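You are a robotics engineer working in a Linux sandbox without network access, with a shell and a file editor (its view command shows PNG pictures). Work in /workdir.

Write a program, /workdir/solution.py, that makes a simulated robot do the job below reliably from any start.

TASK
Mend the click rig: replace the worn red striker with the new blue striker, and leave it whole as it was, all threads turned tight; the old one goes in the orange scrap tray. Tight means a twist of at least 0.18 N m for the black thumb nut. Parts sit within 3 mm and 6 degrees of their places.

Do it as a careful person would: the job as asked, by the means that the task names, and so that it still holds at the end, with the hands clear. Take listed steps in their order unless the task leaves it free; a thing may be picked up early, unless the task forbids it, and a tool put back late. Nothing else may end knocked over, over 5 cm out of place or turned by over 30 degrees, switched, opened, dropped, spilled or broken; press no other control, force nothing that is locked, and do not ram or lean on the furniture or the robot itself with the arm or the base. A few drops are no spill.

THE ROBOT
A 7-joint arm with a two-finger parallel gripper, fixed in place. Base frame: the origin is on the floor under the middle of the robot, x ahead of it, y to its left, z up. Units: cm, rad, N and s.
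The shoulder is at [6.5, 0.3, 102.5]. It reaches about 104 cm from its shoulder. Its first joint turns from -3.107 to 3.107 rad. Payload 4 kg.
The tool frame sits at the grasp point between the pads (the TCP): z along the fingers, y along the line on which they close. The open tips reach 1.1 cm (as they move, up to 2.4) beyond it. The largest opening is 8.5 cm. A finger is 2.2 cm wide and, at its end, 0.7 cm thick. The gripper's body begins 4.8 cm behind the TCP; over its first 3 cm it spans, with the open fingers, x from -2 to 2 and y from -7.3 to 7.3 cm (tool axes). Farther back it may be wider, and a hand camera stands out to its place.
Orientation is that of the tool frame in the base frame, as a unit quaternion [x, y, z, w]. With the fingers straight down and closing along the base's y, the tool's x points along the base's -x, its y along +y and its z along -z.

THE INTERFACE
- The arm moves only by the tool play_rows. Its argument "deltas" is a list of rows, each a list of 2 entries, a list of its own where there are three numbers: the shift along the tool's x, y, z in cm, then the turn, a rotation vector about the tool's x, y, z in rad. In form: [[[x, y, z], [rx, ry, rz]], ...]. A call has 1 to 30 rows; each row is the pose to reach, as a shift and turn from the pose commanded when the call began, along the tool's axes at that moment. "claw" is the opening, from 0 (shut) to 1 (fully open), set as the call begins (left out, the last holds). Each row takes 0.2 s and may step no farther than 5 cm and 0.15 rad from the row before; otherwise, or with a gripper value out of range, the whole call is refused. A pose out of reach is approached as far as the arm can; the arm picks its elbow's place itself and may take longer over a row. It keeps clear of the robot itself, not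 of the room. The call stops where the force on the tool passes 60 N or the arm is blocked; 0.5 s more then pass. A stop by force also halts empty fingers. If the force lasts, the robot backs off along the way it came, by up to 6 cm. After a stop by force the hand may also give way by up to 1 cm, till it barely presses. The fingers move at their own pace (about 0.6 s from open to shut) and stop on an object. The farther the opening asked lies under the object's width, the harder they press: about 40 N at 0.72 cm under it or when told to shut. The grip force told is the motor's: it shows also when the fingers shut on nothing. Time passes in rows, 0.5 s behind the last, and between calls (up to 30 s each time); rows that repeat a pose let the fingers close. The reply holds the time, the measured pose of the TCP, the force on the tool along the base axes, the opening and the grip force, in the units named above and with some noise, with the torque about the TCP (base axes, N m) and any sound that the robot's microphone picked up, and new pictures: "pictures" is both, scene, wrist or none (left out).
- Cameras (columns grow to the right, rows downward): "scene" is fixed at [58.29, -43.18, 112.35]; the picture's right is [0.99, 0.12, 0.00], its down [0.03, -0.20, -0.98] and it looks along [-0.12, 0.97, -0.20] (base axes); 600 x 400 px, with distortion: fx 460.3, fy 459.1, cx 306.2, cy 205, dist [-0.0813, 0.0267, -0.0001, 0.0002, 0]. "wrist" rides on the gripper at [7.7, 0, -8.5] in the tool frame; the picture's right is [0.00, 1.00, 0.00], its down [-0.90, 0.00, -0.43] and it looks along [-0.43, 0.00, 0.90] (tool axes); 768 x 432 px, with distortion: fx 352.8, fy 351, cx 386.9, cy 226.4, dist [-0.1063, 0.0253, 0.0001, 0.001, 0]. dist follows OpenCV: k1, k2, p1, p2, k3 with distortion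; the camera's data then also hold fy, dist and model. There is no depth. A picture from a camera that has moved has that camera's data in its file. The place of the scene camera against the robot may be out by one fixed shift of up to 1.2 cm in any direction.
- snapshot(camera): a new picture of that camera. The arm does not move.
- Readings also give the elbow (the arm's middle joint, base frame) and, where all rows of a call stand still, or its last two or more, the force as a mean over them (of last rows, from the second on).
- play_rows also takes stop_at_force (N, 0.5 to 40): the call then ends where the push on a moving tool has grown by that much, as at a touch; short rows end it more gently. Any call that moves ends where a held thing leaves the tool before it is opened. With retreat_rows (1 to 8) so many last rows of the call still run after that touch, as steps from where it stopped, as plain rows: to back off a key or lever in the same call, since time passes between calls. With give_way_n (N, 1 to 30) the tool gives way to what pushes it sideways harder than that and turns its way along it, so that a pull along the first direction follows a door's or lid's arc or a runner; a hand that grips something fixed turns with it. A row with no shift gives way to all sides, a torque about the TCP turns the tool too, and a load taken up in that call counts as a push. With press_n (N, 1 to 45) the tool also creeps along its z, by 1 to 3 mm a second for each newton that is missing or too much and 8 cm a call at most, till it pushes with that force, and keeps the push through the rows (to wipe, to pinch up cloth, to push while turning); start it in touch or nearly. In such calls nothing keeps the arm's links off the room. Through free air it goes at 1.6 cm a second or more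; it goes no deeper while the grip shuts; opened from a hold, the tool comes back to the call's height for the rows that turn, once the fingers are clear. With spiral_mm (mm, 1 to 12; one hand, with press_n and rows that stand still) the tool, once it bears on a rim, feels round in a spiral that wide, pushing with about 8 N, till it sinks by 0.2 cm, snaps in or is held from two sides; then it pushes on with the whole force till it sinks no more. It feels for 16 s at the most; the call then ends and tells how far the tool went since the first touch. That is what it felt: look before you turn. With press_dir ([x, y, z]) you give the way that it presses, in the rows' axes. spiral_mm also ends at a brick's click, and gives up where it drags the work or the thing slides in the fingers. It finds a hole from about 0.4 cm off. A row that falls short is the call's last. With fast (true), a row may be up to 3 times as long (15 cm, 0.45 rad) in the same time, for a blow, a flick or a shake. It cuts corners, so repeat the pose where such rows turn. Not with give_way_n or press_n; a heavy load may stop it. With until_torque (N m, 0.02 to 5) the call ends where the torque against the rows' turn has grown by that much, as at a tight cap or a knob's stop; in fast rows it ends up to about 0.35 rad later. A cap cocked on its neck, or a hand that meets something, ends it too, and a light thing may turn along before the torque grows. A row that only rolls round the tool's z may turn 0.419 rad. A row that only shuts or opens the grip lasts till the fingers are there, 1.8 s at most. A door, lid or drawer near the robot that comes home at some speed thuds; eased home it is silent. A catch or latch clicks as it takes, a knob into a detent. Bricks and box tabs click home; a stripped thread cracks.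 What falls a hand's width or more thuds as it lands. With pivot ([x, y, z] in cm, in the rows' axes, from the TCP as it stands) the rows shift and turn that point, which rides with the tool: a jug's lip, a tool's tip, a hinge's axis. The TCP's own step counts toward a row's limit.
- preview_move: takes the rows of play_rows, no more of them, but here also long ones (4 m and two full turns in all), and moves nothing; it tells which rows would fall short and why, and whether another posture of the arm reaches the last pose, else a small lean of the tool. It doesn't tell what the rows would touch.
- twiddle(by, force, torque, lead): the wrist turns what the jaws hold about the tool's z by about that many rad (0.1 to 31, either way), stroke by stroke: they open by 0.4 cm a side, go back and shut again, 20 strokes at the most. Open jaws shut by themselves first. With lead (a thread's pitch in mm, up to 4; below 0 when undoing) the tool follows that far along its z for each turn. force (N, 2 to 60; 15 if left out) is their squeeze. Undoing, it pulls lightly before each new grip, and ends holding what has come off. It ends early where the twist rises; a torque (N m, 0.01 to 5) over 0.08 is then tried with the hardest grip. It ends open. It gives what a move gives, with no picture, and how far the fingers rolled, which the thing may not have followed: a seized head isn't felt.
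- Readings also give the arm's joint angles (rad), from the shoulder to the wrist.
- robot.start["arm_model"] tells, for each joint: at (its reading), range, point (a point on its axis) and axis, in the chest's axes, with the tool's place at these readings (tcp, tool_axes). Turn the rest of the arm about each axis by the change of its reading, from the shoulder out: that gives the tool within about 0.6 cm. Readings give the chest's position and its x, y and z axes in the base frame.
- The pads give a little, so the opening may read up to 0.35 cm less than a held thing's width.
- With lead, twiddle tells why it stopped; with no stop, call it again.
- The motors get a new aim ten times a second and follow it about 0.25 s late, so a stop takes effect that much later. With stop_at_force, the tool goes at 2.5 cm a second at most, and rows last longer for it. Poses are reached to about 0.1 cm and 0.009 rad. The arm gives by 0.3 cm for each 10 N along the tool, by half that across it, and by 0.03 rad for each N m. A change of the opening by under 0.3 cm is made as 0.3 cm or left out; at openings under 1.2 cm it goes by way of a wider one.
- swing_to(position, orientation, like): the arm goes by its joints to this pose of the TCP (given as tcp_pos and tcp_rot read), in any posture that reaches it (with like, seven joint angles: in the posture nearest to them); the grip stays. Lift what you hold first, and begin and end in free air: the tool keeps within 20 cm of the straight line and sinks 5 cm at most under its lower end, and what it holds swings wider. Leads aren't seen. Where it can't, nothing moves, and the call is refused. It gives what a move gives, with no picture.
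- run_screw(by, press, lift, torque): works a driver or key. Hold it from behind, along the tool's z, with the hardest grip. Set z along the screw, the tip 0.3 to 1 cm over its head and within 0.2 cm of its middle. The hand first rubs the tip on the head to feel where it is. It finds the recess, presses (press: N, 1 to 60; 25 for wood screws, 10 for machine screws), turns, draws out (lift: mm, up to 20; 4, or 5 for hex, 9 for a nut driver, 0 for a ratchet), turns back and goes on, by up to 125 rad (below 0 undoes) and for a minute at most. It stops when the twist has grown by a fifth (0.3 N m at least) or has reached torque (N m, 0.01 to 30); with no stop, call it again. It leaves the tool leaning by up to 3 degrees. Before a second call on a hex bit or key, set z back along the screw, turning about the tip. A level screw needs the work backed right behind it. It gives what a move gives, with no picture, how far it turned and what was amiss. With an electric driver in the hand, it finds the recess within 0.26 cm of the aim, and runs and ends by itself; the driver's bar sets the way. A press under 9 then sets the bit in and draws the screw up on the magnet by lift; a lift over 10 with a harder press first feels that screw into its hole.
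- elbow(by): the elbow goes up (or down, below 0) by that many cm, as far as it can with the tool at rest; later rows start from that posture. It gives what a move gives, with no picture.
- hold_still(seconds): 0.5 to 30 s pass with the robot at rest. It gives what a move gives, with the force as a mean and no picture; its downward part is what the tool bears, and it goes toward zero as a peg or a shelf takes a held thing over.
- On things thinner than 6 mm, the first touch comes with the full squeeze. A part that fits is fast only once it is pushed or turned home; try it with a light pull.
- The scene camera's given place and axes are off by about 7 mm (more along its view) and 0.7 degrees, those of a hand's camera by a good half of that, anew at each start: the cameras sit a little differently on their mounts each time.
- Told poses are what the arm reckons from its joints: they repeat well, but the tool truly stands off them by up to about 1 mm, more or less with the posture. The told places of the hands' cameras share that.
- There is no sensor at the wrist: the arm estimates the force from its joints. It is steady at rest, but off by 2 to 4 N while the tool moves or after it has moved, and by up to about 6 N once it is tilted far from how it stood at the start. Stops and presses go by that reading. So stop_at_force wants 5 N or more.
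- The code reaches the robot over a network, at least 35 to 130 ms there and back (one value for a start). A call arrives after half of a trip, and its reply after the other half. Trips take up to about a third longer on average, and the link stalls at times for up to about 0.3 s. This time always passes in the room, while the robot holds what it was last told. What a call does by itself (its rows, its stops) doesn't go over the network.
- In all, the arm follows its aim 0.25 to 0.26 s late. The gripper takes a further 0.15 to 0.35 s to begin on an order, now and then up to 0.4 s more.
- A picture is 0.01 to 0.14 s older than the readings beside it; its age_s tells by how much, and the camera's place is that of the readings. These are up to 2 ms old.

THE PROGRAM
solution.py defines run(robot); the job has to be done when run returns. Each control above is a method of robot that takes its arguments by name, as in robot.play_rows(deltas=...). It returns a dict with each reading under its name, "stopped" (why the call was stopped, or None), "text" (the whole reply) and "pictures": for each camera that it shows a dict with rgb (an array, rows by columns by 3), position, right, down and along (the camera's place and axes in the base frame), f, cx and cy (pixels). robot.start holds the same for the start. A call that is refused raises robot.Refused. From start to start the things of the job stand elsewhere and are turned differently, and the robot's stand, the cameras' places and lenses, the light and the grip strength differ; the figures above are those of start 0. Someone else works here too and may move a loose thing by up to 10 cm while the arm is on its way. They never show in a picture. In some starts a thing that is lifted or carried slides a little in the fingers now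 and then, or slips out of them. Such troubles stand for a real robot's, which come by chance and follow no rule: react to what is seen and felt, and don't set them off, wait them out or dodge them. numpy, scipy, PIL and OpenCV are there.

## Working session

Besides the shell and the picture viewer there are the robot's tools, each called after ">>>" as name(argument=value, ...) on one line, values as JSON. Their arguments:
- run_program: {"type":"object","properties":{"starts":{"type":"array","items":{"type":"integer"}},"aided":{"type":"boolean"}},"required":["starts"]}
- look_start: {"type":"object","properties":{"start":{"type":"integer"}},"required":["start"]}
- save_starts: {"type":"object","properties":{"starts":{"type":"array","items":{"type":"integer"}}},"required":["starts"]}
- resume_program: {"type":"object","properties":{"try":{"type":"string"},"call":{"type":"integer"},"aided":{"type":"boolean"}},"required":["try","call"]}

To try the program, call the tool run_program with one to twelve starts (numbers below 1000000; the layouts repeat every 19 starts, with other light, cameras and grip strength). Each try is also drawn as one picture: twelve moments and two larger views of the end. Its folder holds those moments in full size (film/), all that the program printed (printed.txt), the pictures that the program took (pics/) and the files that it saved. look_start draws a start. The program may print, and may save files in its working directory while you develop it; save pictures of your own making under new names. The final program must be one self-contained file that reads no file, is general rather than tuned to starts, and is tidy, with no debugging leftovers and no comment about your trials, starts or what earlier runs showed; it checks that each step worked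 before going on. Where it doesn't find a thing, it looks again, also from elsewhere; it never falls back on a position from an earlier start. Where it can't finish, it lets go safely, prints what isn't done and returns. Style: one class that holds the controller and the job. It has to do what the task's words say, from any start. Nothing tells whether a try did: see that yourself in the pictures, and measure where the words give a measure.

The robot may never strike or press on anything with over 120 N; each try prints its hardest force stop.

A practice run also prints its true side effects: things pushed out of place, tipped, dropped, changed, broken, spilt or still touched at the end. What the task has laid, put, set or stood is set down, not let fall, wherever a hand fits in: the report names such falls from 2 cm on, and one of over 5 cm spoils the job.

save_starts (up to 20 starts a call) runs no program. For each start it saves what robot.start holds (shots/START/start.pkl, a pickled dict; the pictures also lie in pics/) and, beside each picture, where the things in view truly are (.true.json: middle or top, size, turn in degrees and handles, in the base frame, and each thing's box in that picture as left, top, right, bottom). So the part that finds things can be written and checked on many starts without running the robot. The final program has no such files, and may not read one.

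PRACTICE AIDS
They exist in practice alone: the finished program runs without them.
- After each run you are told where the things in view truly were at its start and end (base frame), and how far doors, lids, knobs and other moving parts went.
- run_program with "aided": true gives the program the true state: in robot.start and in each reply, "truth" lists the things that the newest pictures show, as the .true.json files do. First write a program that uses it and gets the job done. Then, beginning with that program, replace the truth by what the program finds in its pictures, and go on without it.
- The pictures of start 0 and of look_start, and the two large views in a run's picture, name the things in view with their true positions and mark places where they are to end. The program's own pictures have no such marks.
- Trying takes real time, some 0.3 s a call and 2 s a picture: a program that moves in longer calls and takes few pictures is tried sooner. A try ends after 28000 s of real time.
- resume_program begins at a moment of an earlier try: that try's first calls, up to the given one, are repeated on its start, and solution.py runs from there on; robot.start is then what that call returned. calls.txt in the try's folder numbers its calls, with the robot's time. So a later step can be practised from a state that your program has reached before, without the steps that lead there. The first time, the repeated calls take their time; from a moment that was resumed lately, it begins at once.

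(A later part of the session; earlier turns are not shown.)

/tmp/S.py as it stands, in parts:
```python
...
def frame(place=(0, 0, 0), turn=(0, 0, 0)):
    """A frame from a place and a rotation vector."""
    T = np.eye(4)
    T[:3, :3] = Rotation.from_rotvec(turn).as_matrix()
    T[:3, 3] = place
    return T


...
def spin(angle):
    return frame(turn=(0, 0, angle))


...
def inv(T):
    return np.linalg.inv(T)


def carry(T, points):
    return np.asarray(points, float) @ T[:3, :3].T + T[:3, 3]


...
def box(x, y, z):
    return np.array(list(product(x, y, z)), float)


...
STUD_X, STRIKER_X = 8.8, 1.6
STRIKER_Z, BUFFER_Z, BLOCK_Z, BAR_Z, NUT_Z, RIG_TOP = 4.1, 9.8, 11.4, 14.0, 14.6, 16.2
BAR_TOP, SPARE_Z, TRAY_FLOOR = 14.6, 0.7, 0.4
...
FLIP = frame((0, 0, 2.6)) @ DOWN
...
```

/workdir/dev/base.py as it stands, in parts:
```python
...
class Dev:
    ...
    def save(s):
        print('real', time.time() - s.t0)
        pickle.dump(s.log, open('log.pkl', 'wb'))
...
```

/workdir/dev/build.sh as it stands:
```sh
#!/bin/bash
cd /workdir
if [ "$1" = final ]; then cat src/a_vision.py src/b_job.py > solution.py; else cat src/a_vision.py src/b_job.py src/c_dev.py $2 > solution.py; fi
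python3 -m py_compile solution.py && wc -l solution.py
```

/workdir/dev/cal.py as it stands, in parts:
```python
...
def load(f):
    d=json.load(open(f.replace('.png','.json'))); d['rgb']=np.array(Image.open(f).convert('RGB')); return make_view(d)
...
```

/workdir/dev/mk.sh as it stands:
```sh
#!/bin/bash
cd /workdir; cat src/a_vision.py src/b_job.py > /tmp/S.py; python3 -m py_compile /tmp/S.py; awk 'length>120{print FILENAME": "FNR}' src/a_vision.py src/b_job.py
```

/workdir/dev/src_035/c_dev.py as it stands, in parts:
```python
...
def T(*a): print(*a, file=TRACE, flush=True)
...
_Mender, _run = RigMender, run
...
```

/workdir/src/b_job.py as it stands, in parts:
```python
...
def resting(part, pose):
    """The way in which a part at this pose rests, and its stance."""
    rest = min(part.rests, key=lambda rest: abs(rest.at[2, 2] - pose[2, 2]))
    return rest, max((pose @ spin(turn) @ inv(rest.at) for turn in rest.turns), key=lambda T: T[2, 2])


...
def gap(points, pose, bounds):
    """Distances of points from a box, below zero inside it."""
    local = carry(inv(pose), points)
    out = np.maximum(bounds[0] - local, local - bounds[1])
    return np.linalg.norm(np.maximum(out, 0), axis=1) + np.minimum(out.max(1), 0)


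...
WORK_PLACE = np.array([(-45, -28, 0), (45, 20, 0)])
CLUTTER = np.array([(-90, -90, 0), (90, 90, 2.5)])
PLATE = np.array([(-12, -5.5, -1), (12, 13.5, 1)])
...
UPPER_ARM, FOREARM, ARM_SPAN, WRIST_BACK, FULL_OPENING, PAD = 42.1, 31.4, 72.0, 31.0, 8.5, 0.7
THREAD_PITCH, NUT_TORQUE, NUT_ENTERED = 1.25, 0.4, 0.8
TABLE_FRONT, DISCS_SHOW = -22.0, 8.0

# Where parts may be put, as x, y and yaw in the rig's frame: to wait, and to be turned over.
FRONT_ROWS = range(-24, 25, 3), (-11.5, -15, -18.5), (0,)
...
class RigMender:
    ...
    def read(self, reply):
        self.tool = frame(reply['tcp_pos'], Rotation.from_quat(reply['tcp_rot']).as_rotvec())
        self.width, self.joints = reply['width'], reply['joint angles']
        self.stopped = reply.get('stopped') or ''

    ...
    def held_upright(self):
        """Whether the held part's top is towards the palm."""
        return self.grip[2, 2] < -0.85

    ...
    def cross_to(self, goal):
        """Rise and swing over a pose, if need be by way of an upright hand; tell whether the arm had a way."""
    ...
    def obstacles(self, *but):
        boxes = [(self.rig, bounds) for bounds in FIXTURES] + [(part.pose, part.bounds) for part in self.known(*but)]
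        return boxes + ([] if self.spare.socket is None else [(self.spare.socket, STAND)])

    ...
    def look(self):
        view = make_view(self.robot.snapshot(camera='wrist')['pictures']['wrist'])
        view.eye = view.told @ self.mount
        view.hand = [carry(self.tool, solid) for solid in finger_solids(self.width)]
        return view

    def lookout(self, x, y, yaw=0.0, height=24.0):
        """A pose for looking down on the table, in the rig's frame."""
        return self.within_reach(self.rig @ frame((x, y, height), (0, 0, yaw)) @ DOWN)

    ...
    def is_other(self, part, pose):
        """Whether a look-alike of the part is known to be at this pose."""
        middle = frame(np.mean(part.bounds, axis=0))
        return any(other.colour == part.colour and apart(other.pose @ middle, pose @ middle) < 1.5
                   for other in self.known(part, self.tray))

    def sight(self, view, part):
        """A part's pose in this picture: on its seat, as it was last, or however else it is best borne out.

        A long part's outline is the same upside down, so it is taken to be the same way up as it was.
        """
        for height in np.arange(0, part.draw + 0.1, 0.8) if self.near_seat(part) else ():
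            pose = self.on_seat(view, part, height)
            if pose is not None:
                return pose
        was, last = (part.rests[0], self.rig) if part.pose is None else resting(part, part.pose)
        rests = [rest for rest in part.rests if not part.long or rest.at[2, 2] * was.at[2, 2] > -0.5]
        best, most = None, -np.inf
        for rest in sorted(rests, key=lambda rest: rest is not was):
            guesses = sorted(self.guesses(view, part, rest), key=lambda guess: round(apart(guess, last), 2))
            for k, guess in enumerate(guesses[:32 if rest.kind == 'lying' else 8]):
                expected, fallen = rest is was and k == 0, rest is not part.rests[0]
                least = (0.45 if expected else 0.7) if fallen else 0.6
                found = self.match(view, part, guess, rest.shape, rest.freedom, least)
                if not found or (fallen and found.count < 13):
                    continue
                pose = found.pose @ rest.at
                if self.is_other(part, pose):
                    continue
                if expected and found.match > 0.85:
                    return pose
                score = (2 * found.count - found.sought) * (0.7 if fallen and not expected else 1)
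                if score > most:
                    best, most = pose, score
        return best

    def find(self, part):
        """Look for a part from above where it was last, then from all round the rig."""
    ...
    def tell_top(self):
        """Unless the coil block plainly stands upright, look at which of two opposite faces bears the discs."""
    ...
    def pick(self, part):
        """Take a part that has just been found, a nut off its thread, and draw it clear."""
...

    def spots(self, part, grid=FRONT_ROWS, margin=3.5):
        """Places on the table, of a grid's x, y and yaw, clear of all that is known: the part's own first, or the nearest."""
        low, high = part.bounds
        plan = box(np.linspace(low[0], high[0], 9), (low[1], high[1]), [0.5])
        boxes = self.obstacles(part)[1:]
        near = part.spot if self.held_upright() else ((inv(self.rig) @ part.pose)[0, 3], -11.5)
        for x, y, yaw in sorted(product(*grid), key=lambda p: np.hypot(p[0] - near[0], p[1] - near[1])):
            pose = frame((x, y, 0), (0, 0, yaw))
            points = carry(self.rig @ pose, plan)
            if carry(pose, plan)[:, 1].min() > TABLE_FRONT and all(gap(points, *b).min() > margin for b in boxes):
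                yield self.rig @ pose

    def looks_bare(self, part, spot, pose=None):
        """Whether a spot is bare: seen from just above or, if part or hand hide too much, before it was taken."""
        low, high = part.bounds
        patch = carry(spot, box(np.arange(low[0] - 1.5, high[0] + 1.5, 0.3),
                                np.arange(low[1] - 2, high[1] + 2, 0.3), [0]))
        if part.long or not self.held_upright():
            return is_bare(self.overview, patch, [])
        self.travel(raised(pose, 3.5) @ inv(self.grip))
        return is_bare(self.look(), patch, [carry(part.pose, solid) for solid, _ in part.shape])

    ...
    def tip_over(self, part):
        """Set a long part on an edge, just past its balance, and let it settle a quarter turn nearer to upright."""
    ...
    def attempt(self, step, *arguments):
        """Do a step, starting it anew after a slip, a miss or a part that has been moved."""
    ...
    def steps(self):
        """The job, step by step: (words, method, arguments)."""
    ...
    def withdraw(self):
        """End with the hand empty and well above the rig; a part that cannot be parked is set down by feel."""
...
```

```bash
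cd /workdir && python3 - <<'E'
from PIL import Image
import glob
fs=['runs/036_start803/pics/271_wrist.png','runs/036_start803/pics/279_wrist.png','runs/036_start803/pics/290_wrist.png','runs/036_start803/pics/295_wrist.png']
W=Image.new('RGB',(1536,864))
for k,f in enumerate(fs): W.paste(Image.open(f),((k%2)*768,(k//2)*432))
W.save('v/m1.png')
fs=[glob.glob(f'shots/{n}/pics/*scene.png')[0] for n in (1,4,14,16)]
W=Image.new('RGB',(1200,800))
for k,f in enumerate(fs): W.paste(Image.open(f),((k%2)*600,(k//2)*400))
W.save('v/m2.png')
E
```

```text
(no output)
```

View /workdir/v/m1.png

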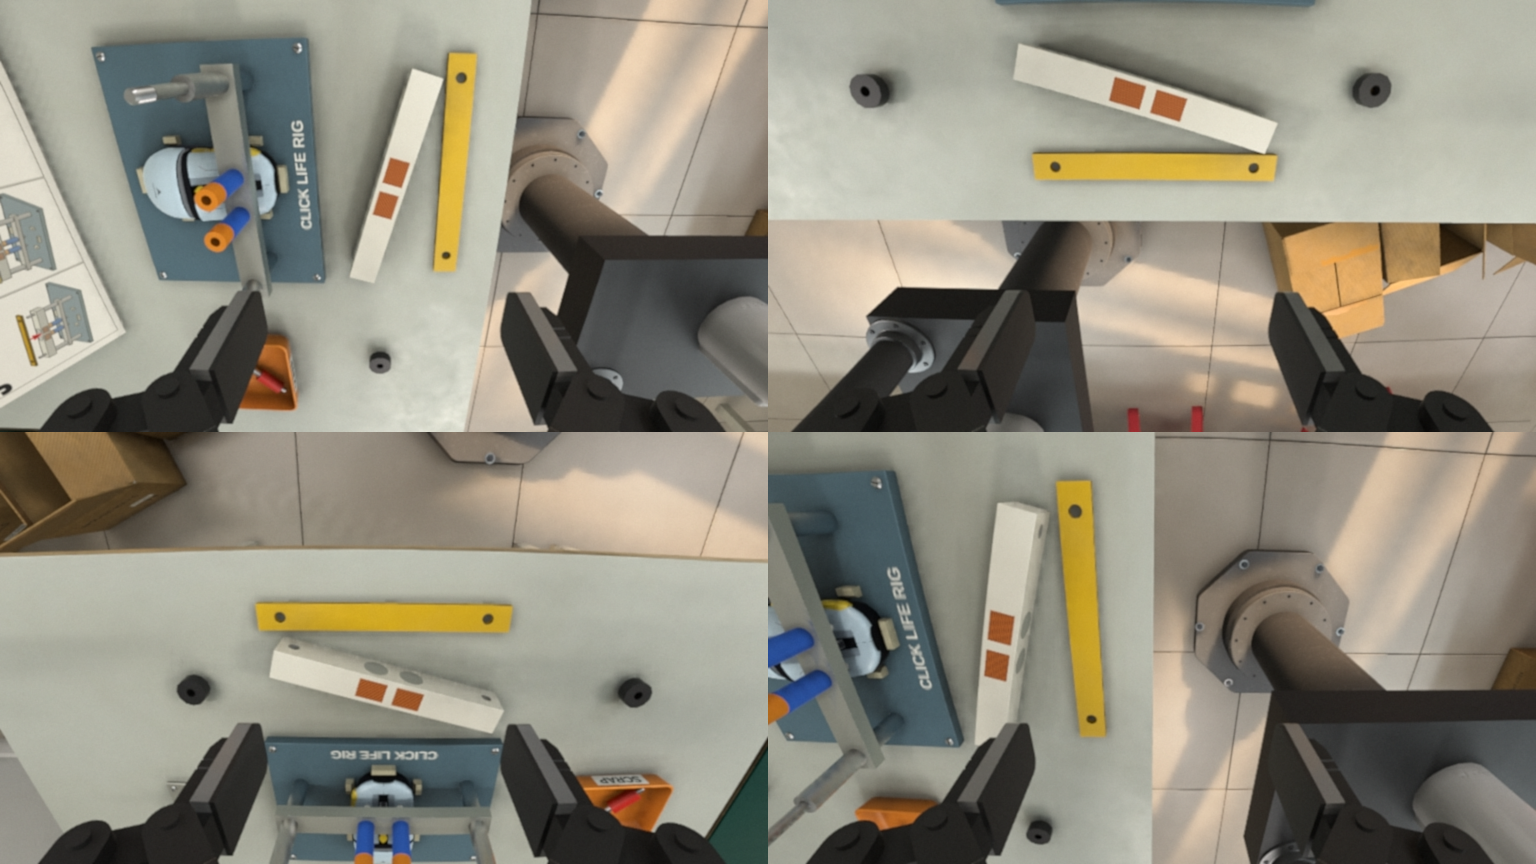

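View /workdir/v/m2.png

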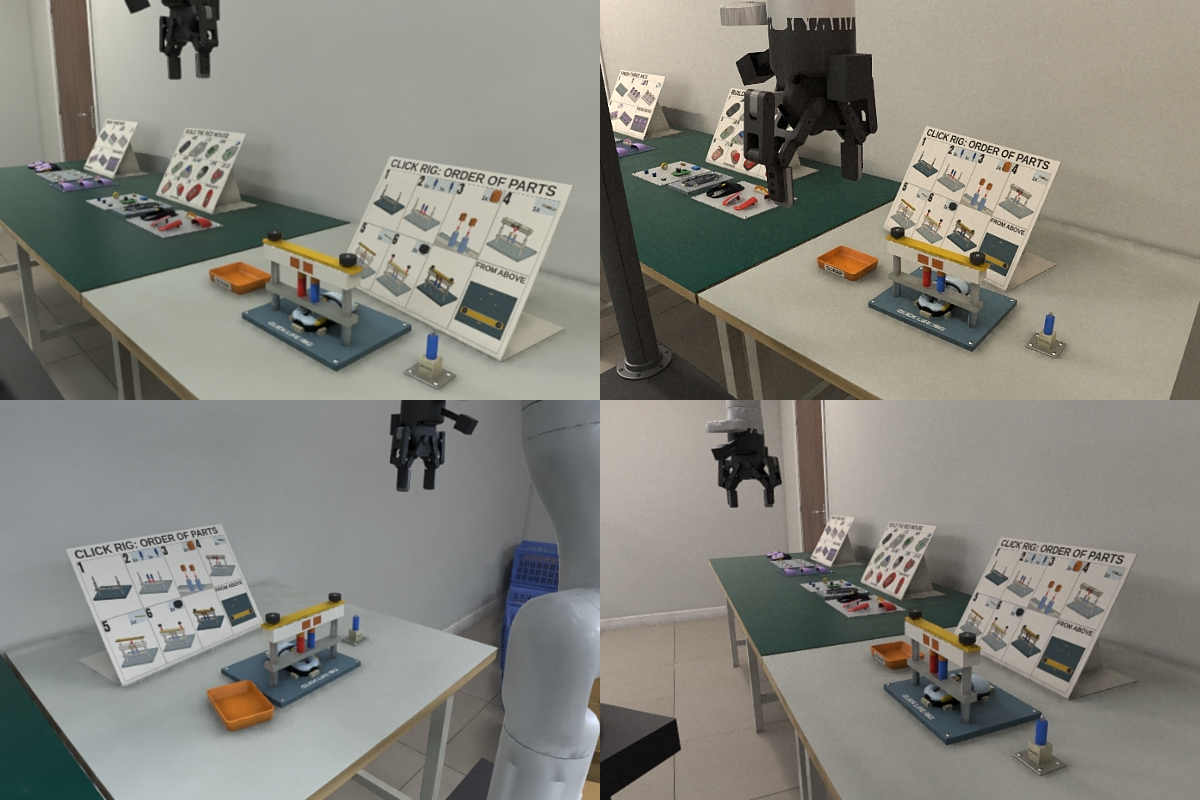

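```bash
cd /workdir && python3 - <<'E'
p='src/b_job.py'; s=open(p).read()
old=s[s.index("    def spots(self, part, grid"):s.index("    def looks_bare(")]
new='''    def spots(self, part, grid=FRONT_ROWS, margin=3.5):
        """Places of a grid on the table that are clear of all that is known: the part's own first, or the nearest."""
        low, high = part.bounds
        plan = box(np.linspace(low[0], high[0], 9), (low[1], high[1]), [0.5])
        boxes = self.obstacles(part)[1:]
        near = part.spot if self.held_upright() else ((inv(self.rig) @ part.pose)[0, 3], -11.5)
        for x, y, yaw in sorted(product(*grid), key=lambda p: np.hypot(p[0] - near[0], p[1] - near[1])):
            pose = self.rig @ frame((x, y, 0), (0, 0, yaw))
            points = carry(pose, plan)
            if gap(points, self.rig, TABLE).max() < 0 and all(gap(points, *entry).min() > margin for entry in boxes):
                yield pose

'''
s=s.replace(old,new)
s=s.replace("TABLE_FRONT, DISCS_SHOW = -22.0, 8.0\n","")
s=s.replace("THREAD_PITCH, NUT_TORQUE, NUT_ENTERED = 1.25, 0.4, 0.8\n","THREAD_PITCH, NUT_TORQUE, NUT_ENTERED, DISCS_SHOW = 1.25, 0.4, 0.8, 8.0\n")
s=s.replace("CLUTTER = np.array","TABLE = np.array([(-36, -21.5, 0), (36, 15, 1)])\nCLUTTER = np.array")
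open(p,'w').write(s)
E
dev/mk.sh; sed -n 225,245p runs/035_start803/calls.txt | cut -c1-200; cat runs/036_start803/printed.txt; head -c 600 runs/035_start803/printed.txt; cat dev/pmast3.py | head -30
```

```text
225 764.6 s play_rows
226 764.7 s snapshot
227 766.2 s play_rows
228 769.2 s play_rows
229 770.9 s play_rows
230 771.0 s snapshot
231 772.8 s play_rows
232 773.9 s play_rows
233 774.0 s preview_move
234 775.6 s play_rows
235 776.9 s play_rows
236 778.5 s play_rows
237 779.5 s play_rows
238 780.4 s swing_to
239 781.5 s hold_still
240 781.6 s snapshot
241 784.7 s swing_to
242 786.8 s play_rows
243 787.9 s hold_still
244 788.0 s snapshot
245 790.1 s swing_to
['arm_model', 'chest axes', 'chest position', 'elbow', 'finger_force', 'force', 'joint angles', 'mean force', 'pictures', 'stopped', 'tcp_pos', 'tcp_rot', 'text', 'time', 'torque', 'truth', 'width']
trying again: the coil block slipped out of the fingers
stopped: the coil block is nowhere to be seen. Not done: put on the coil block; put on the clamp bar; tighten the left thumb nut; tighten the right thumb nut


class Watch:
    def __init__(s, robot): s._r, s.start, s.Refused, s.n = robot, robot.start, robot.Refused, 0
    def __getattr__(s, name):
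        def call(**kw):
            s.n += 1
            try: r = getattr(s._r, name)(**kw)
            except s.Refused as e:
                print(s.n, 'refused', name, np.round(kw.get('like', []), 2), str(e)[:60]); raise
            bad = [l for l in r['text'].split('\n') if 'leant' in l]
            if bad or r.get('stopped'): print(s.n, name, bad, r.get('stopped'), r['joint angles'])
            return r
        return call

def run(robot):
    m = RigMender(Watch(robot))
    try:
        m.leave_own_head()
        m.find_rig()
        m.face_front(m.posture(m.lookout(*SURVEY[0])))
        ok = [m.swing(m.lookout(*p)) for p in SURVEY[:2]]
        for x, y in ((-34, -11.5), (-31, -4), (-31, -19), (-24, -22), (-38, 2), (-35, -5), (-28, 2)):
            ok.append(m.cross_to(m.lookout(x + 2, y)))
            m.travel(m.lookout(x, y, height=9))
            print((x, y), np.round(m.joints, 2))
            ok.append(m.cross_to(m.lookout(0, -10, height=28)))
        print('ok', ''.join(str(int(k)) for k in ok))
    except InterruptedError as e:
        print('interrupted', e)
```

```bash
cd /workdir && cat > dev/psetup.py <<'E'

def setup(m, red=-1.6, tray=(-26, 4), parked=('nuts', 'bar', 'block')):
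    m.rig, m.mount = RIG0, MOUNT0
    for part, place, spot in ((m.nuts[0], (-STUD_X, 0, NUT_Z), (-24, -11.5)),(m.nuts[1], (STUD_X, 0, NUT_Z), (18, -11.5)),(m.bar, (0, 0, BAR_Z), (0, -18.5)), (m.block, (0, 0, BLOCK_Z), (0, -11.5))):
        part.home=m.rig@frame(place); part.spot=spot; part.pose=m.rig@frame((*spot,0))
    for part, x, z in ((m.spare,red,STRIKER_Z),(m.buffer,red,BUFFER_Z),(m.good,-red,STRIKER_Z),(m.good_buffer,-red,BUFFER_Z)):
        part.pose=part.home=m.rig@frame((x,0,z))
    m.buffer.spot=m.worn.spot=m.spare.spot=(-15,-11.5); m.spare.foot=SPARE_Z
    m.tray.pose=m.rig@frame((*tray,0)); m.spare.socket=m.rig@frame((22,4,SPARE_Z)); m.worn.socket=m.worn.home=m.spare.home
E
cat > dev/p803.py <<'E'

def mend(m):
    setup(m); b = m.block
    m.attempt(m.fetch, b); print('upright 1', flush=True)
    m.tip_over(b)
    m.find(b); m.tell_top(); print('tipped', resting(b, b.pose)[0].kind)
    b.pose = b.pose @ FLIP; m.pick(b); m.tip_over(b)
    for words, step, args in m.steps()[-4:]: m.attempt(step, *args); print(words)
    m.withdraw()
_Mender.mend = mend
E
cat dev/cal803.txt dev/psetup.py dev/p803.py > /tmp/extra.py; dev/build.sh dev /tmp/extra.py
```

```text
1574 solution.py
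```

>>> resume_program(try="035_start803", call=239, aided=true)

```text
start 803: the program crashed; ended at 849 s after 36 calls; force stops 0; side effects: rig coils is still touched; picture: runs/037_start803/film.png
truly, at the start (base frame, cm): new blue striker middle [48.5, 63.0, 79.0], turned 0.0 degrees; blue striker middle [28.1, 59.0, 82.4], turned 0.0 degrees; orange buffer middle [24.9, 59.0, 85.5], turned 0.0 degrees; orange buffer middle [28.1, 59.0, 85.5], turned 0.0 degrees; white coil block middle [26.5, 59.0, 87.7], turned 0.0 degrees; yellow clamp bar middle [26.5, 59.0, 89.3], turned 0.0 degrees; black thumb nut middle [17.7, 59.0, 90.4], turned 0.0 degrees; black thumb nut middle [35.3, 59.0, 90.4], turned 0.0 degrees; worn red striker middle [24.9, 59.0, 82.4], turned 0.0 degrees; orange scrap tray top [0.5, 63.0, 75.4], turned 0.0 degrees
truly, at the end (base frame, cm): new blue striker middle [24.9, 59.0, 82.4], turned 15.0 degrees; blue striker middle [28.1, 59.0, 82.4], turned 0.0 degrees; orange buffer middle [25.0, 59.0, 85.5], turned 0.0 degrees; orange buffer middle [28.1, 59.0, 85.5], turned 0.0 degrees; white coil block middle [10.0, 49.2, 77.3], turned -92.0 degrees; yellow clamp bar middle [26.6, 40.5, 75.3], turned 0.0 degrees; black thumb nut middle [2.5, 47.5, 75.8], turned 73.0 degrees; black thumb nut middle [44.4, 47.5, 75.8], turned 26.0 degrees; worn red striker middle [-0.5, 62.4, 76.2], turned 134.0 degrees; orange scrap tray top [0.5, 63.0, 75.4], turned 0.0 degrees; orange scrap tray middle [0.5, 63.0, 76.2], turned 0.0 degrees; right mouse button middle [24.7, 60.7, 78.9], turned to -0.0 degrees (shut 0.0, open 1.0); yellow speed button middle [26.5, 62.4, 79.6], slid to -0.0 (shut 0.0, open 0.1); finished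 mouse middle [26.5, 63.3, 78.1], turned 0.0 degrees; left mouse button middle [28.3, 60.7, 78.9], turned to -0.0 degrees (shut 0.0, open 1.0); white palm cover middle [26.5, 67.2, 78.6], turned 0.0 degrees
truly, parts that move: left mouse button turns from 0 (shut) to 1 (open) degrees: -0 at the start, -0 to -0 on the way, -0 at the end; yellow speed button slides from 0 (shut) to 1 (open) mm: -0 at the start, -0 to -0 on the way, -0 at the end; right mouse button turns from 0 (shut) to 1 (open) degrees: -0 at the start, -0 to -0 on the way, -0 at the end; yellow thumb button slides from 0 (shut) to 1 (open) mm: -0 at the start, -0 to -0 on the way, -0 at the end; scroll wheel turns from 0 (shut) to 360 (open) degrees: -0 at the start, -0 to -0 on the way, -0 at the end
upright 1
Traceback (most recent call last):
  File "solution.py", line 1550, in run
    try: _run(spy); AFTER(spy.m)
         ~~~~^^^^^
  File "solution.py", line 1475, in run
    RigMender(robot).mend()
    ~~~~~~~~~~~~~~~~~~~~~^^
  File "solution.py", line 1569, in mend
    m.tip_over(b)
    ~~~~~~~~~~^^^
  File "solution.py", line 1299, in tip_over
    raise InterruptedError(f'there is no room to turn the {part.name} over')
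InterruptedError: there is no room to turn the coil block over
```

```bash
cd /workdir && cut -c1-210 runs/037_start803/trace.txt | grep -v '^      fit' | head -80
```

```text
=== step 0 fetch coil block call 0
--- find coil block
[1] swing t=782.9 [  1.98 -11.54  23.99] y0.0 w=3.4 Fz=-2.4  
[2] hold_ t=784.0 [  1.99 -11.5   23.95] y0.0 w=3.4 Fz=-2.3 seconds=0.50 
[3] snap wrist
    sight coil block aside [ -0.36 -12.54   0.32] y-16.0 up0.013 err [-0.08 -0.01  0.32] tilt 90
[4] swing t=786.3 [  0.04 -10.    27.98] y0.0 w=3.4 Fz=-2.4  
[5] swing t=790.8 [ 2.04 -4.13 22.76] y73.8 w=3.4 Fz=-1.4  
[6] hold_ t=791.9 [ 2.04 -4.14 22.77] y73.8 w=3.4 Fz=-1.4 seconds=0.50 
[7] snap wrist
--- pick coil block
[8] play_ t=793.3 [ 2.03 -4.14 22.77] y73.8 w=4.39 Fz=-1.4 claw=0.52 
[9] swing t=798.5 [  1.4  -13.03  22.66] y-16.0 w=4.39 Fz=-1.4  
[10] play_ t=800.8 [  1.42 -13.03   9.11] y-16.0 w=4.39 Fz=-2.6  
[11] snap wrist
    sight coil block aside [ -0.44 -12.54   0.12] y-16.2 up0.010 err [-0.13 -0.02  0.12] tilt 90
[12] play_ t=803.4 [  1.4  -13.01   8.16] y-16.1 w=4.39 Fz=-1.8  
[13] play_ t=806.4 [  1.42 -13.04   4.42] y-16.1 w=4.39 Fz=-0.3 stop_at_force=10.00 
[14] play_ t=808.1 [  1.42 -13.04   4.44] y-16.1 w=2.6 Fz=-0.1 claw=0.00 
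    grip True [-2.   -1.3   2.67] p-160.4 err [-0.13 -0.02  0.14] tilt 90
[15] play_ t=809.5 [  1.46 -12.98   5.5 ] y-16.1 w=2.6 Fz=-4.6 stop_at_force=20.00 
--- park coil block
[16] preview 14 every row is in reach
[17] preview 14 every row is in reach
[18] play_ t=813.2 [  1.43 -13.04   7.96] y-16.1 w=2.6 Fz=-5.5  
[19] play_ t=816.6 [-15.37 -11.76   7.38] y-90.0 w=2.6 Fz=-3.6  
    grip True [-2.   -1.3   2.67] p-160.4 err [-16.97   2.73   3.93] tilt 90
[20] play_ t=818.4 [-15.48 -11.77   5.39] y-90.0 w=2.6 Fz=-2.0 stop_at_force=10.00 
[21] play_ t=821.1 [-15.43 -11.74   4.04] y-89.9 w=2.6 Fz=-2.9 stop_at_force=6.00 stopped in row 10 TOUCH
[22] play_ t=822.3 [-15.43 -11.74   4.04] y-89.8 w=3.24 Fz=-2.4 claw=0.38 
[23] play_ t=825.7 [-11.78 -11.74   7.49] y-89.8 w=3.24 Fz=-2.2  
--- find coil block
[24] play_ t=827.5 [-11.73 -11.74  22.64] y-89.9 w=3.24 Fz=-2.2  
[25] swing t=831.0 [-14.01  -9.79  23.98] y0.2 w=3.24 Fz=-0.8  
[26] hold_ t=832.1 [-14.    -9.8   23.97] y0.0 w=3.24 Fz=-0.7 seconds=0.50 
[27] snap wrist
    sight coil block standing [-16.48  -9.82   0.  ] y-91.8 up1.000 err [-0.05 -0.01  0.  ] tilt 0
--- pick coil block
[28] play_ t=833.7 [-14.    -9.8   23.97] y0.0 w=5.04 Fz=-0.7 claw=0.59 
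[29] swing t=838.8 [-16.44  -7.86  22.73] y88.1 w=5.04 Fz=-1.6  
[30] play_ t=841.2 [-16.43  -7.85   7.46] y88.1 w=5.04 Fz=0.4  
[31] snap wrist
    sight coil block standing [-16.47  -9.88   0.  ] y-91.8 up1.000 err [-0.04 -0.07  0.  ] tilt 0
[32] play_ t=842.8 [-16.44  -7.84   6.76] y88.1 w=5.04 Fz=-1.2  
[33] play_ t=845.8 [-16.43  -7.88   3.05] y88.1 w=5.04 Fz=-1.3 stop_at_force=10.00 
[34] play_ t=847.7 [-16.39  -7.87   3.06] y88.1 w=3.2 Fz=4.0 claw=0.00 
[35] snap wrist
    grip True [-2.   -0.06  3.05] p0.1 err [-0.08 -0.06  0.01] tilt 0
[36] play_ t=849.4 [-16.4   -7.87   4.07] y88.1 w=3.2 Fz=-5.9 stop_at_force=20.00 
Traceback (most recent call last):
  File "solution.py", line 1550, in run
    try: _run(spy); AFTER(spy.m)
         ~~~~^^^^^
  File "solution.py", line 1475, in run
    RigMender(robot).mend()
    ~~~~~~~~~~~~~~~~~~~~~^^
  File "solution.py", line 1569, in mend
    m.tip_over(b)
    ~~~~~~~~~~^^^
  File "solution.py", line 1299, in tip_over
    raise InterruptedError(f'there is no room to turn the {part.name} over')
InterruptedError: there is no room to turn the coil block over
```

View /workdir/runs/037_start803/film.png

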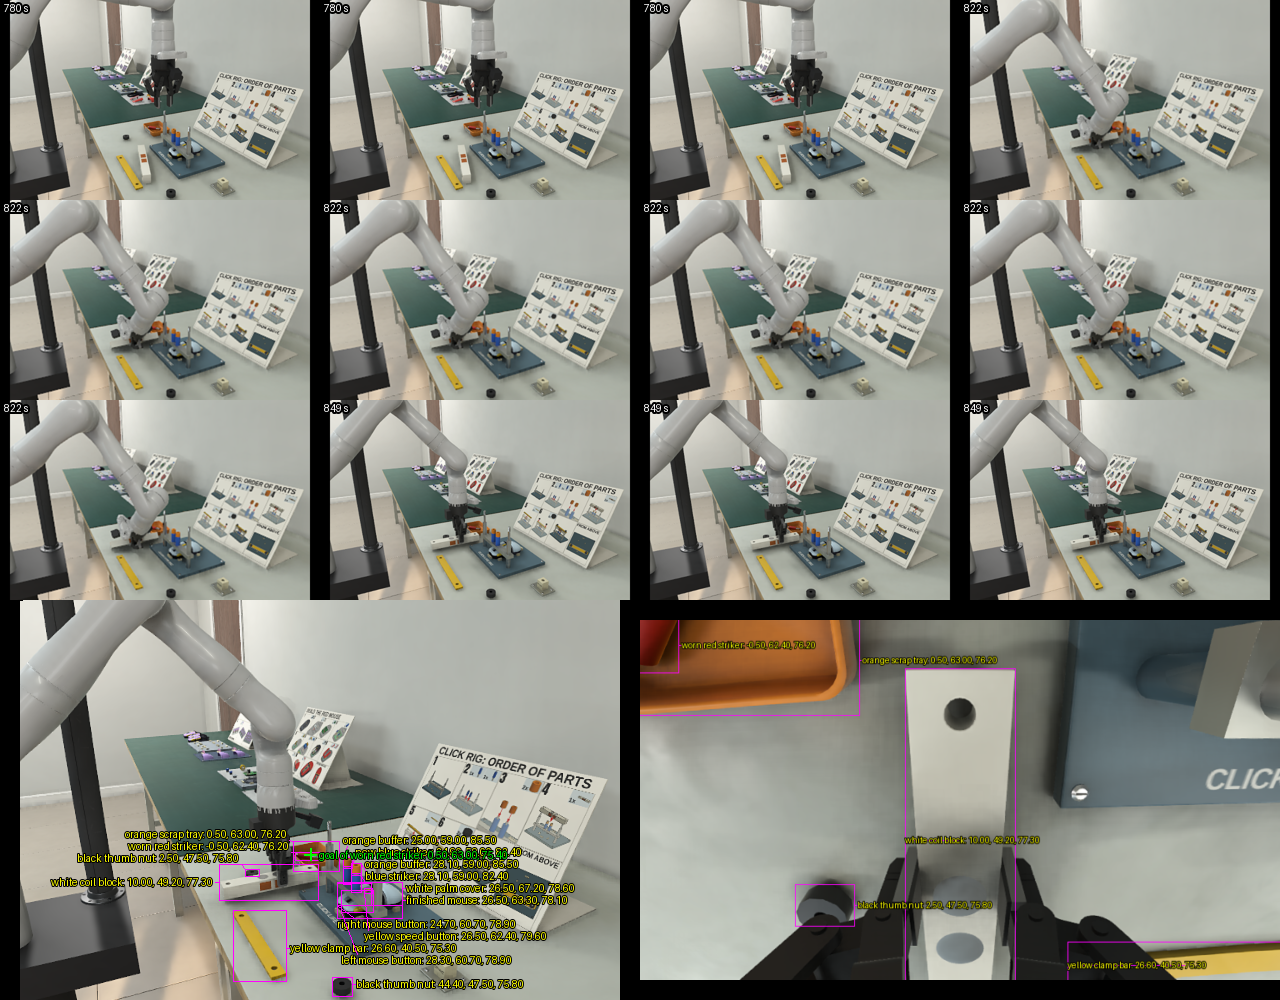

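```bash
cd /workdir && cat > dev/p803.py <<'E'

def mend(m):
    setup(m); b = m.block
    m.find(b); m.tell_top(); b.pose = b.pose @ FLIP; m.pick(b); m.tip_over(b)
    T('NOW UPTURNED IN TRUTH')
    for words, step, args in m.steps()[-4:]: m.attempt(step, *args); print(words)
    m.withdraw()
_Mender.mend = mend
E
cat dev/cal803.txt dev/psetup.py dev/p803.py > /tmp/extra.py; dev/build.sh dev /tmp/extra.py
```

```text
1572 solution.py
```

>>> resume_program(try="035_start803", call=239, aided=true)

```text
start 803: the program ran to its end; ended at 1516 s after 198 calls; force stops 0; side effects: none; picture: runs/038_start803/film.png
truly, at the start (base frame, cm): new blue striker middle [48.5, 63.0, 79.0], turned 0.0 degrees; blue striker middle [28.1, 59.0, 82.4], turned 0.0 degrees; orange buffer middle [24.9, 59.0, 85.5], turned 0.0 degrees; orange buffer middle [28.1, 59.0, 85.5], turned 0.0 degrees; white coil block middle [26.5, 59.0, 87.7], turned 0.0 degrees; yellow clamp bar middle [26.5, 59.0, 89.3], turned 0.0 degrees; black thumb nut middle [17.7, 59.0, 90.4], turned 0.0 degrees; black thumb nut middle [35.3, 59.0, 90.4], turned 0.0 degrees; worn red striker middle [24.9, 59.0, 82.4], turned 0.0 degrees; orange scrap tray top [0.5, 63.0, 75.4], turned 0.0 degrees
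truly, at the end (base frame, cm): new blue striker middle [24.9, 59.0, 82.4], turned 15.0 degrees; blue striker middle [28.1, 59.0, 82.4], turned 0.0 degrees; orange buffer middle [25.0, 59.0, 85.5], turned 0.0 degrees; orange buffer middle [28.1, 59.0, 85.5], turned 0.0 degrees; white coil block middle [26.6, 59.0, 87.7], turned 180.0 degrees; yellow clamp bar middle [26.6, 59.0, 89.3], turned 0.0 degrees; black thumb nut middle [17.7, 59.0, 90.4], turned 59.0 degrees; black thumb nut middle [35.3, 59.0, 90.4], turned 17.0 degrees; worn red striker middle [-0.5, 62.4, 76.2], turned 134.0 degrees; orange scrap tray top [0.5, 63.0, 75.4], turned 0.0 degrees; right mouse button middle [24.7, 60.7, 78.9], turned to -0.0 degrees (shut 0.0, open 1.0); left mouse button middle [28.3, 60.7, 78.9], turned to -0.0 degrees (shut 0.0, open 1.0); yellow speed button middle [26.5, 62.4, 79.6], slid to -0.0 (shut 0.0, open 0.1); finished mouse middle [26.5, 63.3, 78.1], turned 0.0 degrees; white palm cover middle [26.5, 67.2, 78.6], turned 0.0 degrees; orange scrap tray middle [0.5, 63.0, 76.2], turned 0.0 degrees
truly, parts that move: left mouse button turns from 0 (shut) to 1 (open) degrees: -0 at the start, -0 to -0 on the way, -0 at the end; yellow speed button slides from 0 (shut) to 1 (open) mm: -0 at the start, -0 to -0 on the way, -0 at the end; right mouse button turns from 0 (shut) to 1 (open) degrees: -0 at the start, -0 to -0 on the way, -0 at the end; yellow thumb button slides from 0 (shut) to 1 (open) mm: -0 at the start, -0 to -0 on the way, -0 at the end; scroll wheel turns from 0 (shut) to 360 (open) degrees: -0 at the start, -0 to -0 on the way, -0 at the end
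put on the coil block
put on the clamp bar
tighten the left thumb nut
tighten the right thumb nut
```

```bash
cd /workdir && cut -c1-170 runs/038_start803/trace.txt | grep -v '^      fit' | grep -v 'play_\|swing\|hold_\|snap\|preview' | head -50; grep -c . runs/038_start803/trace.txt; grep 'TOUCH' runs/038_start803/trace.txt | cut -c1-150 | head -8
```

```text
--- find coil block
    sight coil block aside [ -0.36 -12.53   0.32] y-16.0 up0.012 err [-0.08 -0.01  0.32] tilt 90
--- pick coil block
    sight coil block aside [ -0.44 -12.54   0.11] y163.8 up-0.008 err [-0.14 -0.02  0.11] tilt 90
    sight coil block aside [ -0.44 -12.53   0.1 ] y163.8 up-0.006 err [-0.13 -0.02  0.1 ] tilt 90
    grip True [-1.96  1.28  2.72] p179.8 err [-0.14 -0.    0.13] tilt 90
    grip True [-1.96  1.28  2.72] p179.8 err [24.34 -2.84  4.  ] tilt 90
NOW UPTURNED IN TRUTH
=== step 0 put_on coil block call 30
--- find coil block
    sight coil block standing [ 24.   -16.42   0.  ] y-179.1 up1.000 
--- pick coil block
    sight coil block upturned [ 23.98 -16.4    0.04] y-179.0 up-1.000 
    grip True [-2.02 -0.01  1.26] p-179.9 
--- park coil block
    grip True [-2.02 -0.01  1.26] p-179.9 
--- find coil block
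    sight coil block aside [ 24.94 -16.88   1.75] y-165.5 up0.006 err [ 0.63 -0.05  1.74] tilt 90
--- pick coil block
    sight coil block aside [ 24.14 -16.84   0.09] y-164.7 up0.006 err [-0.06  0.02  0.09] tilt 90
    sight coil block aside [ 24.14 -16.84   0.1 ] y-164.7 up0.008 err [-0.05  0.03  0.1 ] tilt 90
    grip True [-2.04  1.29  2.7 ] p179.7 err [-0.07 -0.01  0.1 ] tilt 90
--- park coil block
    grip True [-2.04  1.29  2.7 ] p179.7 err [-0.58  1.45  3.99] tilt 90
--- find coil block
    sight coil block standing [ 24.03 -16.55   0.  ] y-163.7 up1.000 err [-0.05  0.03  0.  ] tilt 0
--- pick coil block
    sight coil block standing [ 24.   -16.57   0.  ] y-163.7 up1.000 err [-0.08  0.01  0.  ] tilt 0
    grip True [-2.01  0.01  3.06] p0.0 err [-0.16  0.    0.02] tilt 0
--- seat coil block
    grip True [-1.89 -0.02  3.16] p0.9 err [-0.01 -0.05 -0.14] tilt 0
    grip True [-1.87 -0.06  3.15] p3.6 err [-0.04 -0.11 -0.  ] tilt 2
    grip True [-1.86 -0.05  3.15] p3.6 err [ 0.   -0.01 -0.02] tilt 0
    grip True [-1.76 -0.05  3.15] p3.6 err [-0.16 -0.03  0.03] tilt 0
--- release 
--- confirm coil block
    on_seat coil block [ 0.   0.  11.4] y-0.0 err [-0.17 -0.01  0.  ] tilt 0
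=== step 1 put_on clamp bar call 119
--- find clamp bar
    sight clamp bar standing [  0.07 -18.49   0.  ] y-0.0 up1.000 err [-0.11  0.01  0.  ] tilt 0
--- pick clamp bar
    sight clamp bar standing [  0.07 -18.48   0.  ] y-0.1 up1.000 err [-0.11  0.01  0.  ] tilt 0
    grip True [-2.05  0.    2.54] p0.3 err [-0.15 -0.02  0.01] tilt 0
--- seat clamp bar
    grip True [-2.05 -0.01  2.54] p0.3 err [-0.15  0.05 -0.01] tilt 0
    grip True [-2.01 -0.02  2.54] p0.3 err [-0.09 -0.02 -0.  ] tilt 0
--- release 
--- confirm clamp bar
    on_seat clamp bar [ 0.  0. 14.] y-0.0 err [-0.17 -0.01  0.  ] tilt 0
=== step 2 screw_on left thumb nut call 144
335
[28] play_ t=833.1 [ 25.98 -17.32   4.03] y-0.2 w=2.6 Fz=-3.2 stop_at_force=6.00 stopped in row 10 TOUCH
[52] play_ t=879.4 [ 26.27 -17.3    3.48] y15.0 w=3.2 Fz=-2.2 stop_at_force=6.00 stopped in row 10 TOUCH
[84] play_ t=943.1 [ 26.14 -16.75   4.05] y14.9 w=2.6 Fz=-2.4 stop_at_force=6.00 stopped in row 10 TOUCH
[106] play_ t=984.9 [-1.9   0.   17.32] y-180.0 w=3.2 Fz=-4.9 stop_at_force=6.00 stopped in row 30 TOUCH
[110] play_ t=989.8 [-2.06  0.07 17.67] y179.9 w=3.2 Fz=-3.0 stop_at_force=6.00 stopped in row 9 TOUCH
[115] play_ t=1001.8 [-1.93  0.03 14.47] y179.9 w=3.2 Fz=-1.5 stop_at_force=6.00 stopped in row 13 TOUCH
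[140] play_ t=1044.0 [ 2.1  -0.03 16.53] y0.2 w=2.39 Fz=-0.6 stop_at_force=6.00 stopped in row 6 TOUCH
[163] play_ t=1075.7 [-8.82 -0.02 18.12] y0.2 w=2.6 Fz=-0.3 stop_at_force=6.00 stopped in row 21 TOUCH
```

```bash
cd /workdir && python3 - <<'E'
p='src/b_job.py'; s=open(p).read()
s=s.replace("""                pose = found.pose @ rest.at
                if self.is_other(part, pose):
""","""                pose = found.pose @ rest.at
                if part.long and pose[:3, 0] @ part.pose[:3, 0] < 0:
                    pose = pose @ spin(np.pi)
                if self.is_other(part, pose):
""")
s=s.replace("A long part's outline is the same upside down, so it is taken to be the same way up as it was.","A long part's outline is the same upside down and end for end, so it is taken to be the way round it was.")
open(p,'w').write(s)
E
dev/mk.sh; cat runs/035_start808/printed.txt; sed -n 176,200p runs/035_start808/calls.txt; ls runs/035_start808/pics | tr '\n' ' '; echo; cat runs/035_start804/printed.txt; sed -n 310,345p runs/035_start804/calls.txt | tr '\n' ';'
```

```text
trying again: the new striker slipped out of the fingers
trying again: there is no room to take the new striker
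trying again: there is no room to take the new striker
trying again: there is no room to take the new striker
trying again: there is no room to take the new striker
trying again: there is no room to take the new striker
stopped: the same step went wrong again and again. Not done: put on the new striker; put on the buffer; put on the coil block; put on the clamp bar; tighten the left thumb nut; tighten the right thumb nut
176 679.4 s play_rows
177 680.5 s swing_to
178 682.5 s play_rows
179 682.5 s snapshot
180 683.8 s play_rows
181 687.0 s play_rows
182 688.3 s play_rows
183 691.1 s play_rows
184 691.2 s preview_move
185 693.4 s play_rows
186 694.5 s play_rows
187 696.1 s play_rows
188 697.4 s play_rows
189 698.4 s swing_to
190 699.4 s hold_still
191 699.5 s snapshot
192 701.1 s play_rows
193 701.9 s play_rows
194 703.4 s play_rows
195 704.3 s swing_to
196 705.4 s hold_still
197 705.4 s snapshot
198 707.0 s play_rows
199 707.7 s play_rows
200 709.3 s play_rows
000_scene.json 000_scene.png 000_wrist.json 000_wrist.png 005_wrist.json 005_wrist.png 009_wrist.json 009_wrist.png 013_wrist.json 013_wrist.png 017_wrist.json 017_wrist.png 021_wrist.json 021_wrist.png 024_wrist.json 024_wrist.png 028_wrist.json 028_wrist.png 040_wrist.json 040_wrist.png 044_wrist.json 044_wrist.png 047_wrist.json 047_wrist.png 052_wrist.json 052_wrist.png 065_wrist.json 065_wrist.png 066_wrist.json 066_wrist.png 075_wrist.json 075_wrist.png 080_wrist.json 080_wrist.png 092_wrist.json 092_wrist.png 093_wrist.json 093_wrist.png 102_wrist.json 102_wrist.png 106_wrist.json 106_wrist.png 113_wrist.json 113_wrist.png 122_wrist.json 122_wrist.png 126_wrist.json 126_wrist.png 133_wrist.json 133_wrist.png 141_wrist.json 141_wrist.png 145_wrist.json 145_wrist.png 149_wrist.json 149_wrist.png 158_wrist.json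 158_wrist.png 159_wrist.json 159_wrist.png 167_wrist.json 167_wrist.png 168_wrist.json 168_wrist.png 172_wrist.json 172_wrist.png 176_wrist.json 176_wrist.png 181_wrist.json 181_wrist.png 186_wrist.json 186_wrist.png 195_wrist.json 195_wrist.png 196_wrist.json 196_wrist.png 199_wrist.json 199_wrist.png 203_wrist.json 203_wrist.png 215_wrist.json 215_wrist.png 221_wrist.json 221_wrist.png 228_wrist.json 228_wrist.png 234_wrist.json 234_wrist.png 240_wrist.json 240_wrist.png 
trying again: the clamp bar slipped out of the fingers
trying again: the right thumb nut slipped out of the fingers
trying again: the right thumb nut slipped out of the fingers
stopped: the right thumb nut is nowhere to be seen. Not done: tighten the right thumb nut
310 1074.5 s snapshot;311 1075.9 s play_rows;312 1078.3 s play_rows;313 1080.1 s play_rows;314 1081.5 s play_rows;315 1082.6 s play_rows;316 1082.7 s preview_move;317 1083.9 s play_rows;318 1085.2 s play_rows;319 1087.0 s play_rows;320 1088.6 s play_rows;321 1089.5 s swing_to;322 1090.6 s hold_still;323 1090.7 s snapshot;324 1093.8 s play_rows;325 1096.0 s swing_to;326 1098.7 s play_rows;327 1098.8 s snapshot;328 1102.9 s play_rows;329 1105.2 s play_rows;330 1106.6 s play_rows;331 1108.0 s play_rows;332 1110.2 s play_rows;333 1110.3 s preview_move;334 1116.1 s play_rows;335 1116.2 s snapshot;336 1116.8 s preview_move;337 1117.9 s play_rows;338 1118.0 s snapshot;339 1120.1 s play_rows;340 1120.2 s preview_move;341 1121.6 s play_rows;342 1132.7 s swing_to;343 1134.8 s swing_to;344 1136.1 s play_rows;345 1137.9 s play_rows;
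```

```bash
cd /workdir && cat > dev/p808.py <<'E'

def mend(m):
    setup(m, red=RED); m.buffer.pose = m.rig @ frame((-15, -11.5, 0)); m.spare.pose = m.rig @ frame((19, -8, 0))
    m.attempt(m.put_on, m.spare); print('done')
    m.withdraw()
_Mender.mend = mend
E
python3 - <<'E'
import json
t=json.load(open('/workdir/runs/035_start808/pics/196_wrist.json')); print(t.keys())
E
python3 - <<'E'
from PIL import Image
Image.open('/workdir/runs/035_start808/pics/199_wrist.png').save('/workdir/v/m1.png')
E
```

```text
dict_keys(['position', 'right', 'down', 'along', 'f', 'cx', 'cy', 'fy', 'dist', 'model', 'age_s'])
```

View /workdir/v/m1.png

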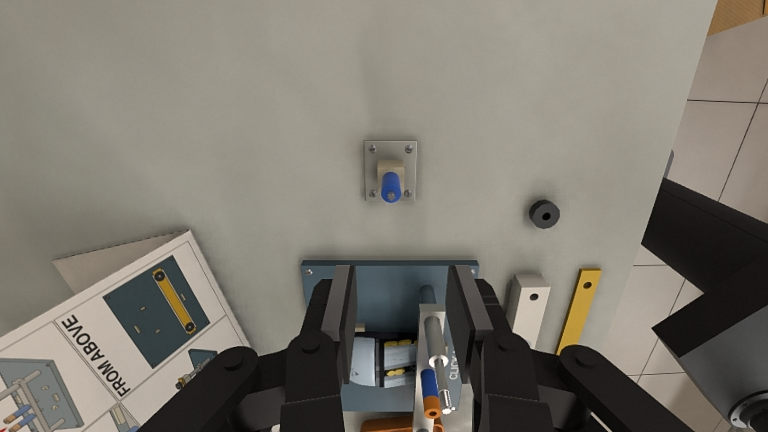

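View /workdir/runs/035_start808/pics/215_wrist.png

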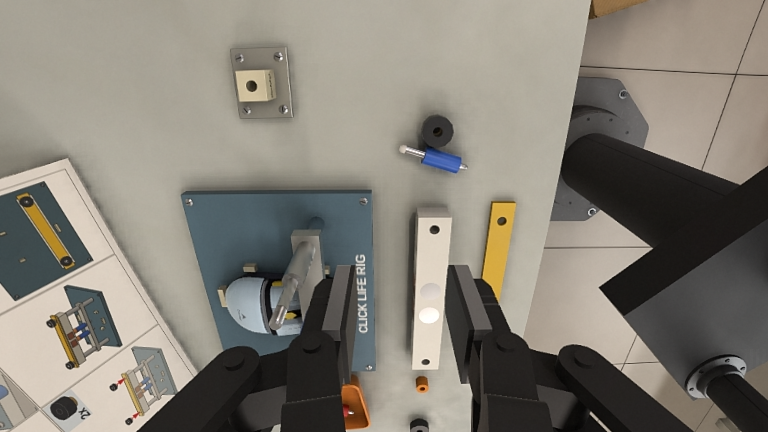

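```bash
cd /workdir && cat > dev/p808.py <<'E'

def mend(m):
    setup(m); m.cross_to(m.lookout(2, -10)); m.look()
    good = next(t for t in m.robot.truth if t['name'] == 'blue striker'); red = -np.sign(carry(inv(m.rig), good['centre'])[0]) * 1.6
    setup(m, red=red); m.buffer.pose = m.rig @ frame((-15, -11.5, 0)); m.spare.pose = m.rig @ frame((17, -8, 2))
    m.attempt(m.put_on, m.spare); print('done')
    m.withdraw()
_Mender.mend = mend
E
cat dev/cal808.txt dev/psetup.py dev/p808.py > /tmp/extra.py; dev/build.sh dev /tmp/extra.py
```

```text
1574 solution.py
```

>>> resume_program(try="035_start808", call=190, aided=true)

```text
start 808: the program crashed; ended at 1084 s after 253 calls; force stops 0; side effects: rig striker is still touched; picture: runs/039_start808/film.png
truly, at the start (base frame, cm): new blue striker middle [64.7, 31.5, 79.0], turned -45.0 degrees; blue striker middle [47.4, 43.1, 82.4], turned -45.0 degrees; orange buffer middle [45.2, 45.3, 85.5], turned -45.0 degrees; orange buffer middle [47.4, 43.1, 85.5], turned -45.0 degrees; white coil block middle [46.3, 44.2, 87.7], turned -45.0 degrees; yellow clamp bar middle [46.3, 44.2, 89.3], turned -45.0 degrees; black thumb nut middle [40.1, 50.4, 90.4], turned -45.0 degrees; black thumb nut middle [52.5, 38.0, 90.4], turned -45.0 degrees; worn red striker middle [45.2, 45.3, 82.4], turned -45.0 degrees; orange scrap tray top [34.6, 58.5, 75.4], turned -125.0 degrees
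truly, at the end (base frame, cm): new blue striker middle [64.1, 32.5, 79.2], turned -107.0 degrees; blue striker middle [47.4, 43.1, 82.4], turned -45.0 degrees; orange buffer middle [27.5, 46.6, 75.7], turned -45.0 degrees; orange buffer middle [47.4, 43.1, 85.5], turned -45.0 degrees; white coil block middle [38.2, 36.0, 76.3], turned -45.0 degrees; yellow clamp bar middle [33.1, 31.0, 75.3], turned -45.0 degrees; black thumb nut middle [21.1, 53.0, 75.8], turned 60.0 degrees; black thumb nut middle [50.9, 23.5, 75.8], turned 14.0 degrees; worn red striker middle [33.4, 58.2, 76.2], turned -65.0 degrees; left mouse button middle [48.8, 44.1, 78.9], turned to -0.0 degrees (shut 0.0, open 1.0); finished mouse middle [49.4, 47.3, 78.1], turned -45.0 degrees; white palm cover middle [52.1, 50.0, 78.6], turned -45.0 degrees; right mouse button middle [46.2, 46.7, 78.9], turned to -0.0 degrees (shut 0.0, open 1.0); leaflet middle [62.8, 70.2, 88.3], turned -33.0 degrees; orange scrap tray middle [34.6, 58.5, 76.2], turned -125.0 degrees
truly, parts that move: left mouse button turns from 0 (shut) to 1 (open) degrees: -0 at the start, -0 to -0 on the way, -0 at the end; right mouse button turns from 0 (shut) to 1 (open) degrees: -0 at the start, -0 to -0 on the way, -0 at the end; yellow speed button slides from 0 (shut) to 1 (open) mm: -0 at the start, -0 to -0 on the way, -0 at the end; yellow thumb button slides from 0 (shut) to 1 (open) mm: -0 at the start, -0 to -0 on the way, -0 at the end; scroll wheel turns from 0 (shut) to 360 (open) degrees: -0 at the start, -0 to -0 on the way, -0 at the end
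trying again: the new striker would not go on its seat
while setting down: the new striker would not go on its seat
trying again: the new striker would not go on its seat
while setting down: the new striker would not go on its seat
trying again: the new striker would not go on its seat
while setting down: the new striker would not go on its seat
trying again: the new striker would not go on its seat
while setting down: the new striker would not go on its seat
trying again: the new striker would not go on its seat
while setting down: the new striker would not go on its seat
trying again: the new striker would not go on its seat
while setting down: the new striker would not go on its seat
Traceback (most recent call last):
  File "solution.py", line 1552, in run
    try: _run(spy); AFTER(spy.m)
         ~~~~^^^^^
  File "solution.py", line 1477, in run
    RigMender(robot).mend()
    ~~~~~~~~~~~~~~~~~~~~~^^
  File "solution.py", line 1572, in mend
    m.attempt(m.put_on, m.spare); print('done')
    ~~~~~~~~~^^^^^^^^^^^^^^^^^^^
  File "solution.py", line 1538, in attempt
    return at_(step, *a)
  File "solution.py", line 1368, in attempt
    raise RuntimeError('the same step went wrong again and again')
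RuntimeError: the same step went wrong again and again
```

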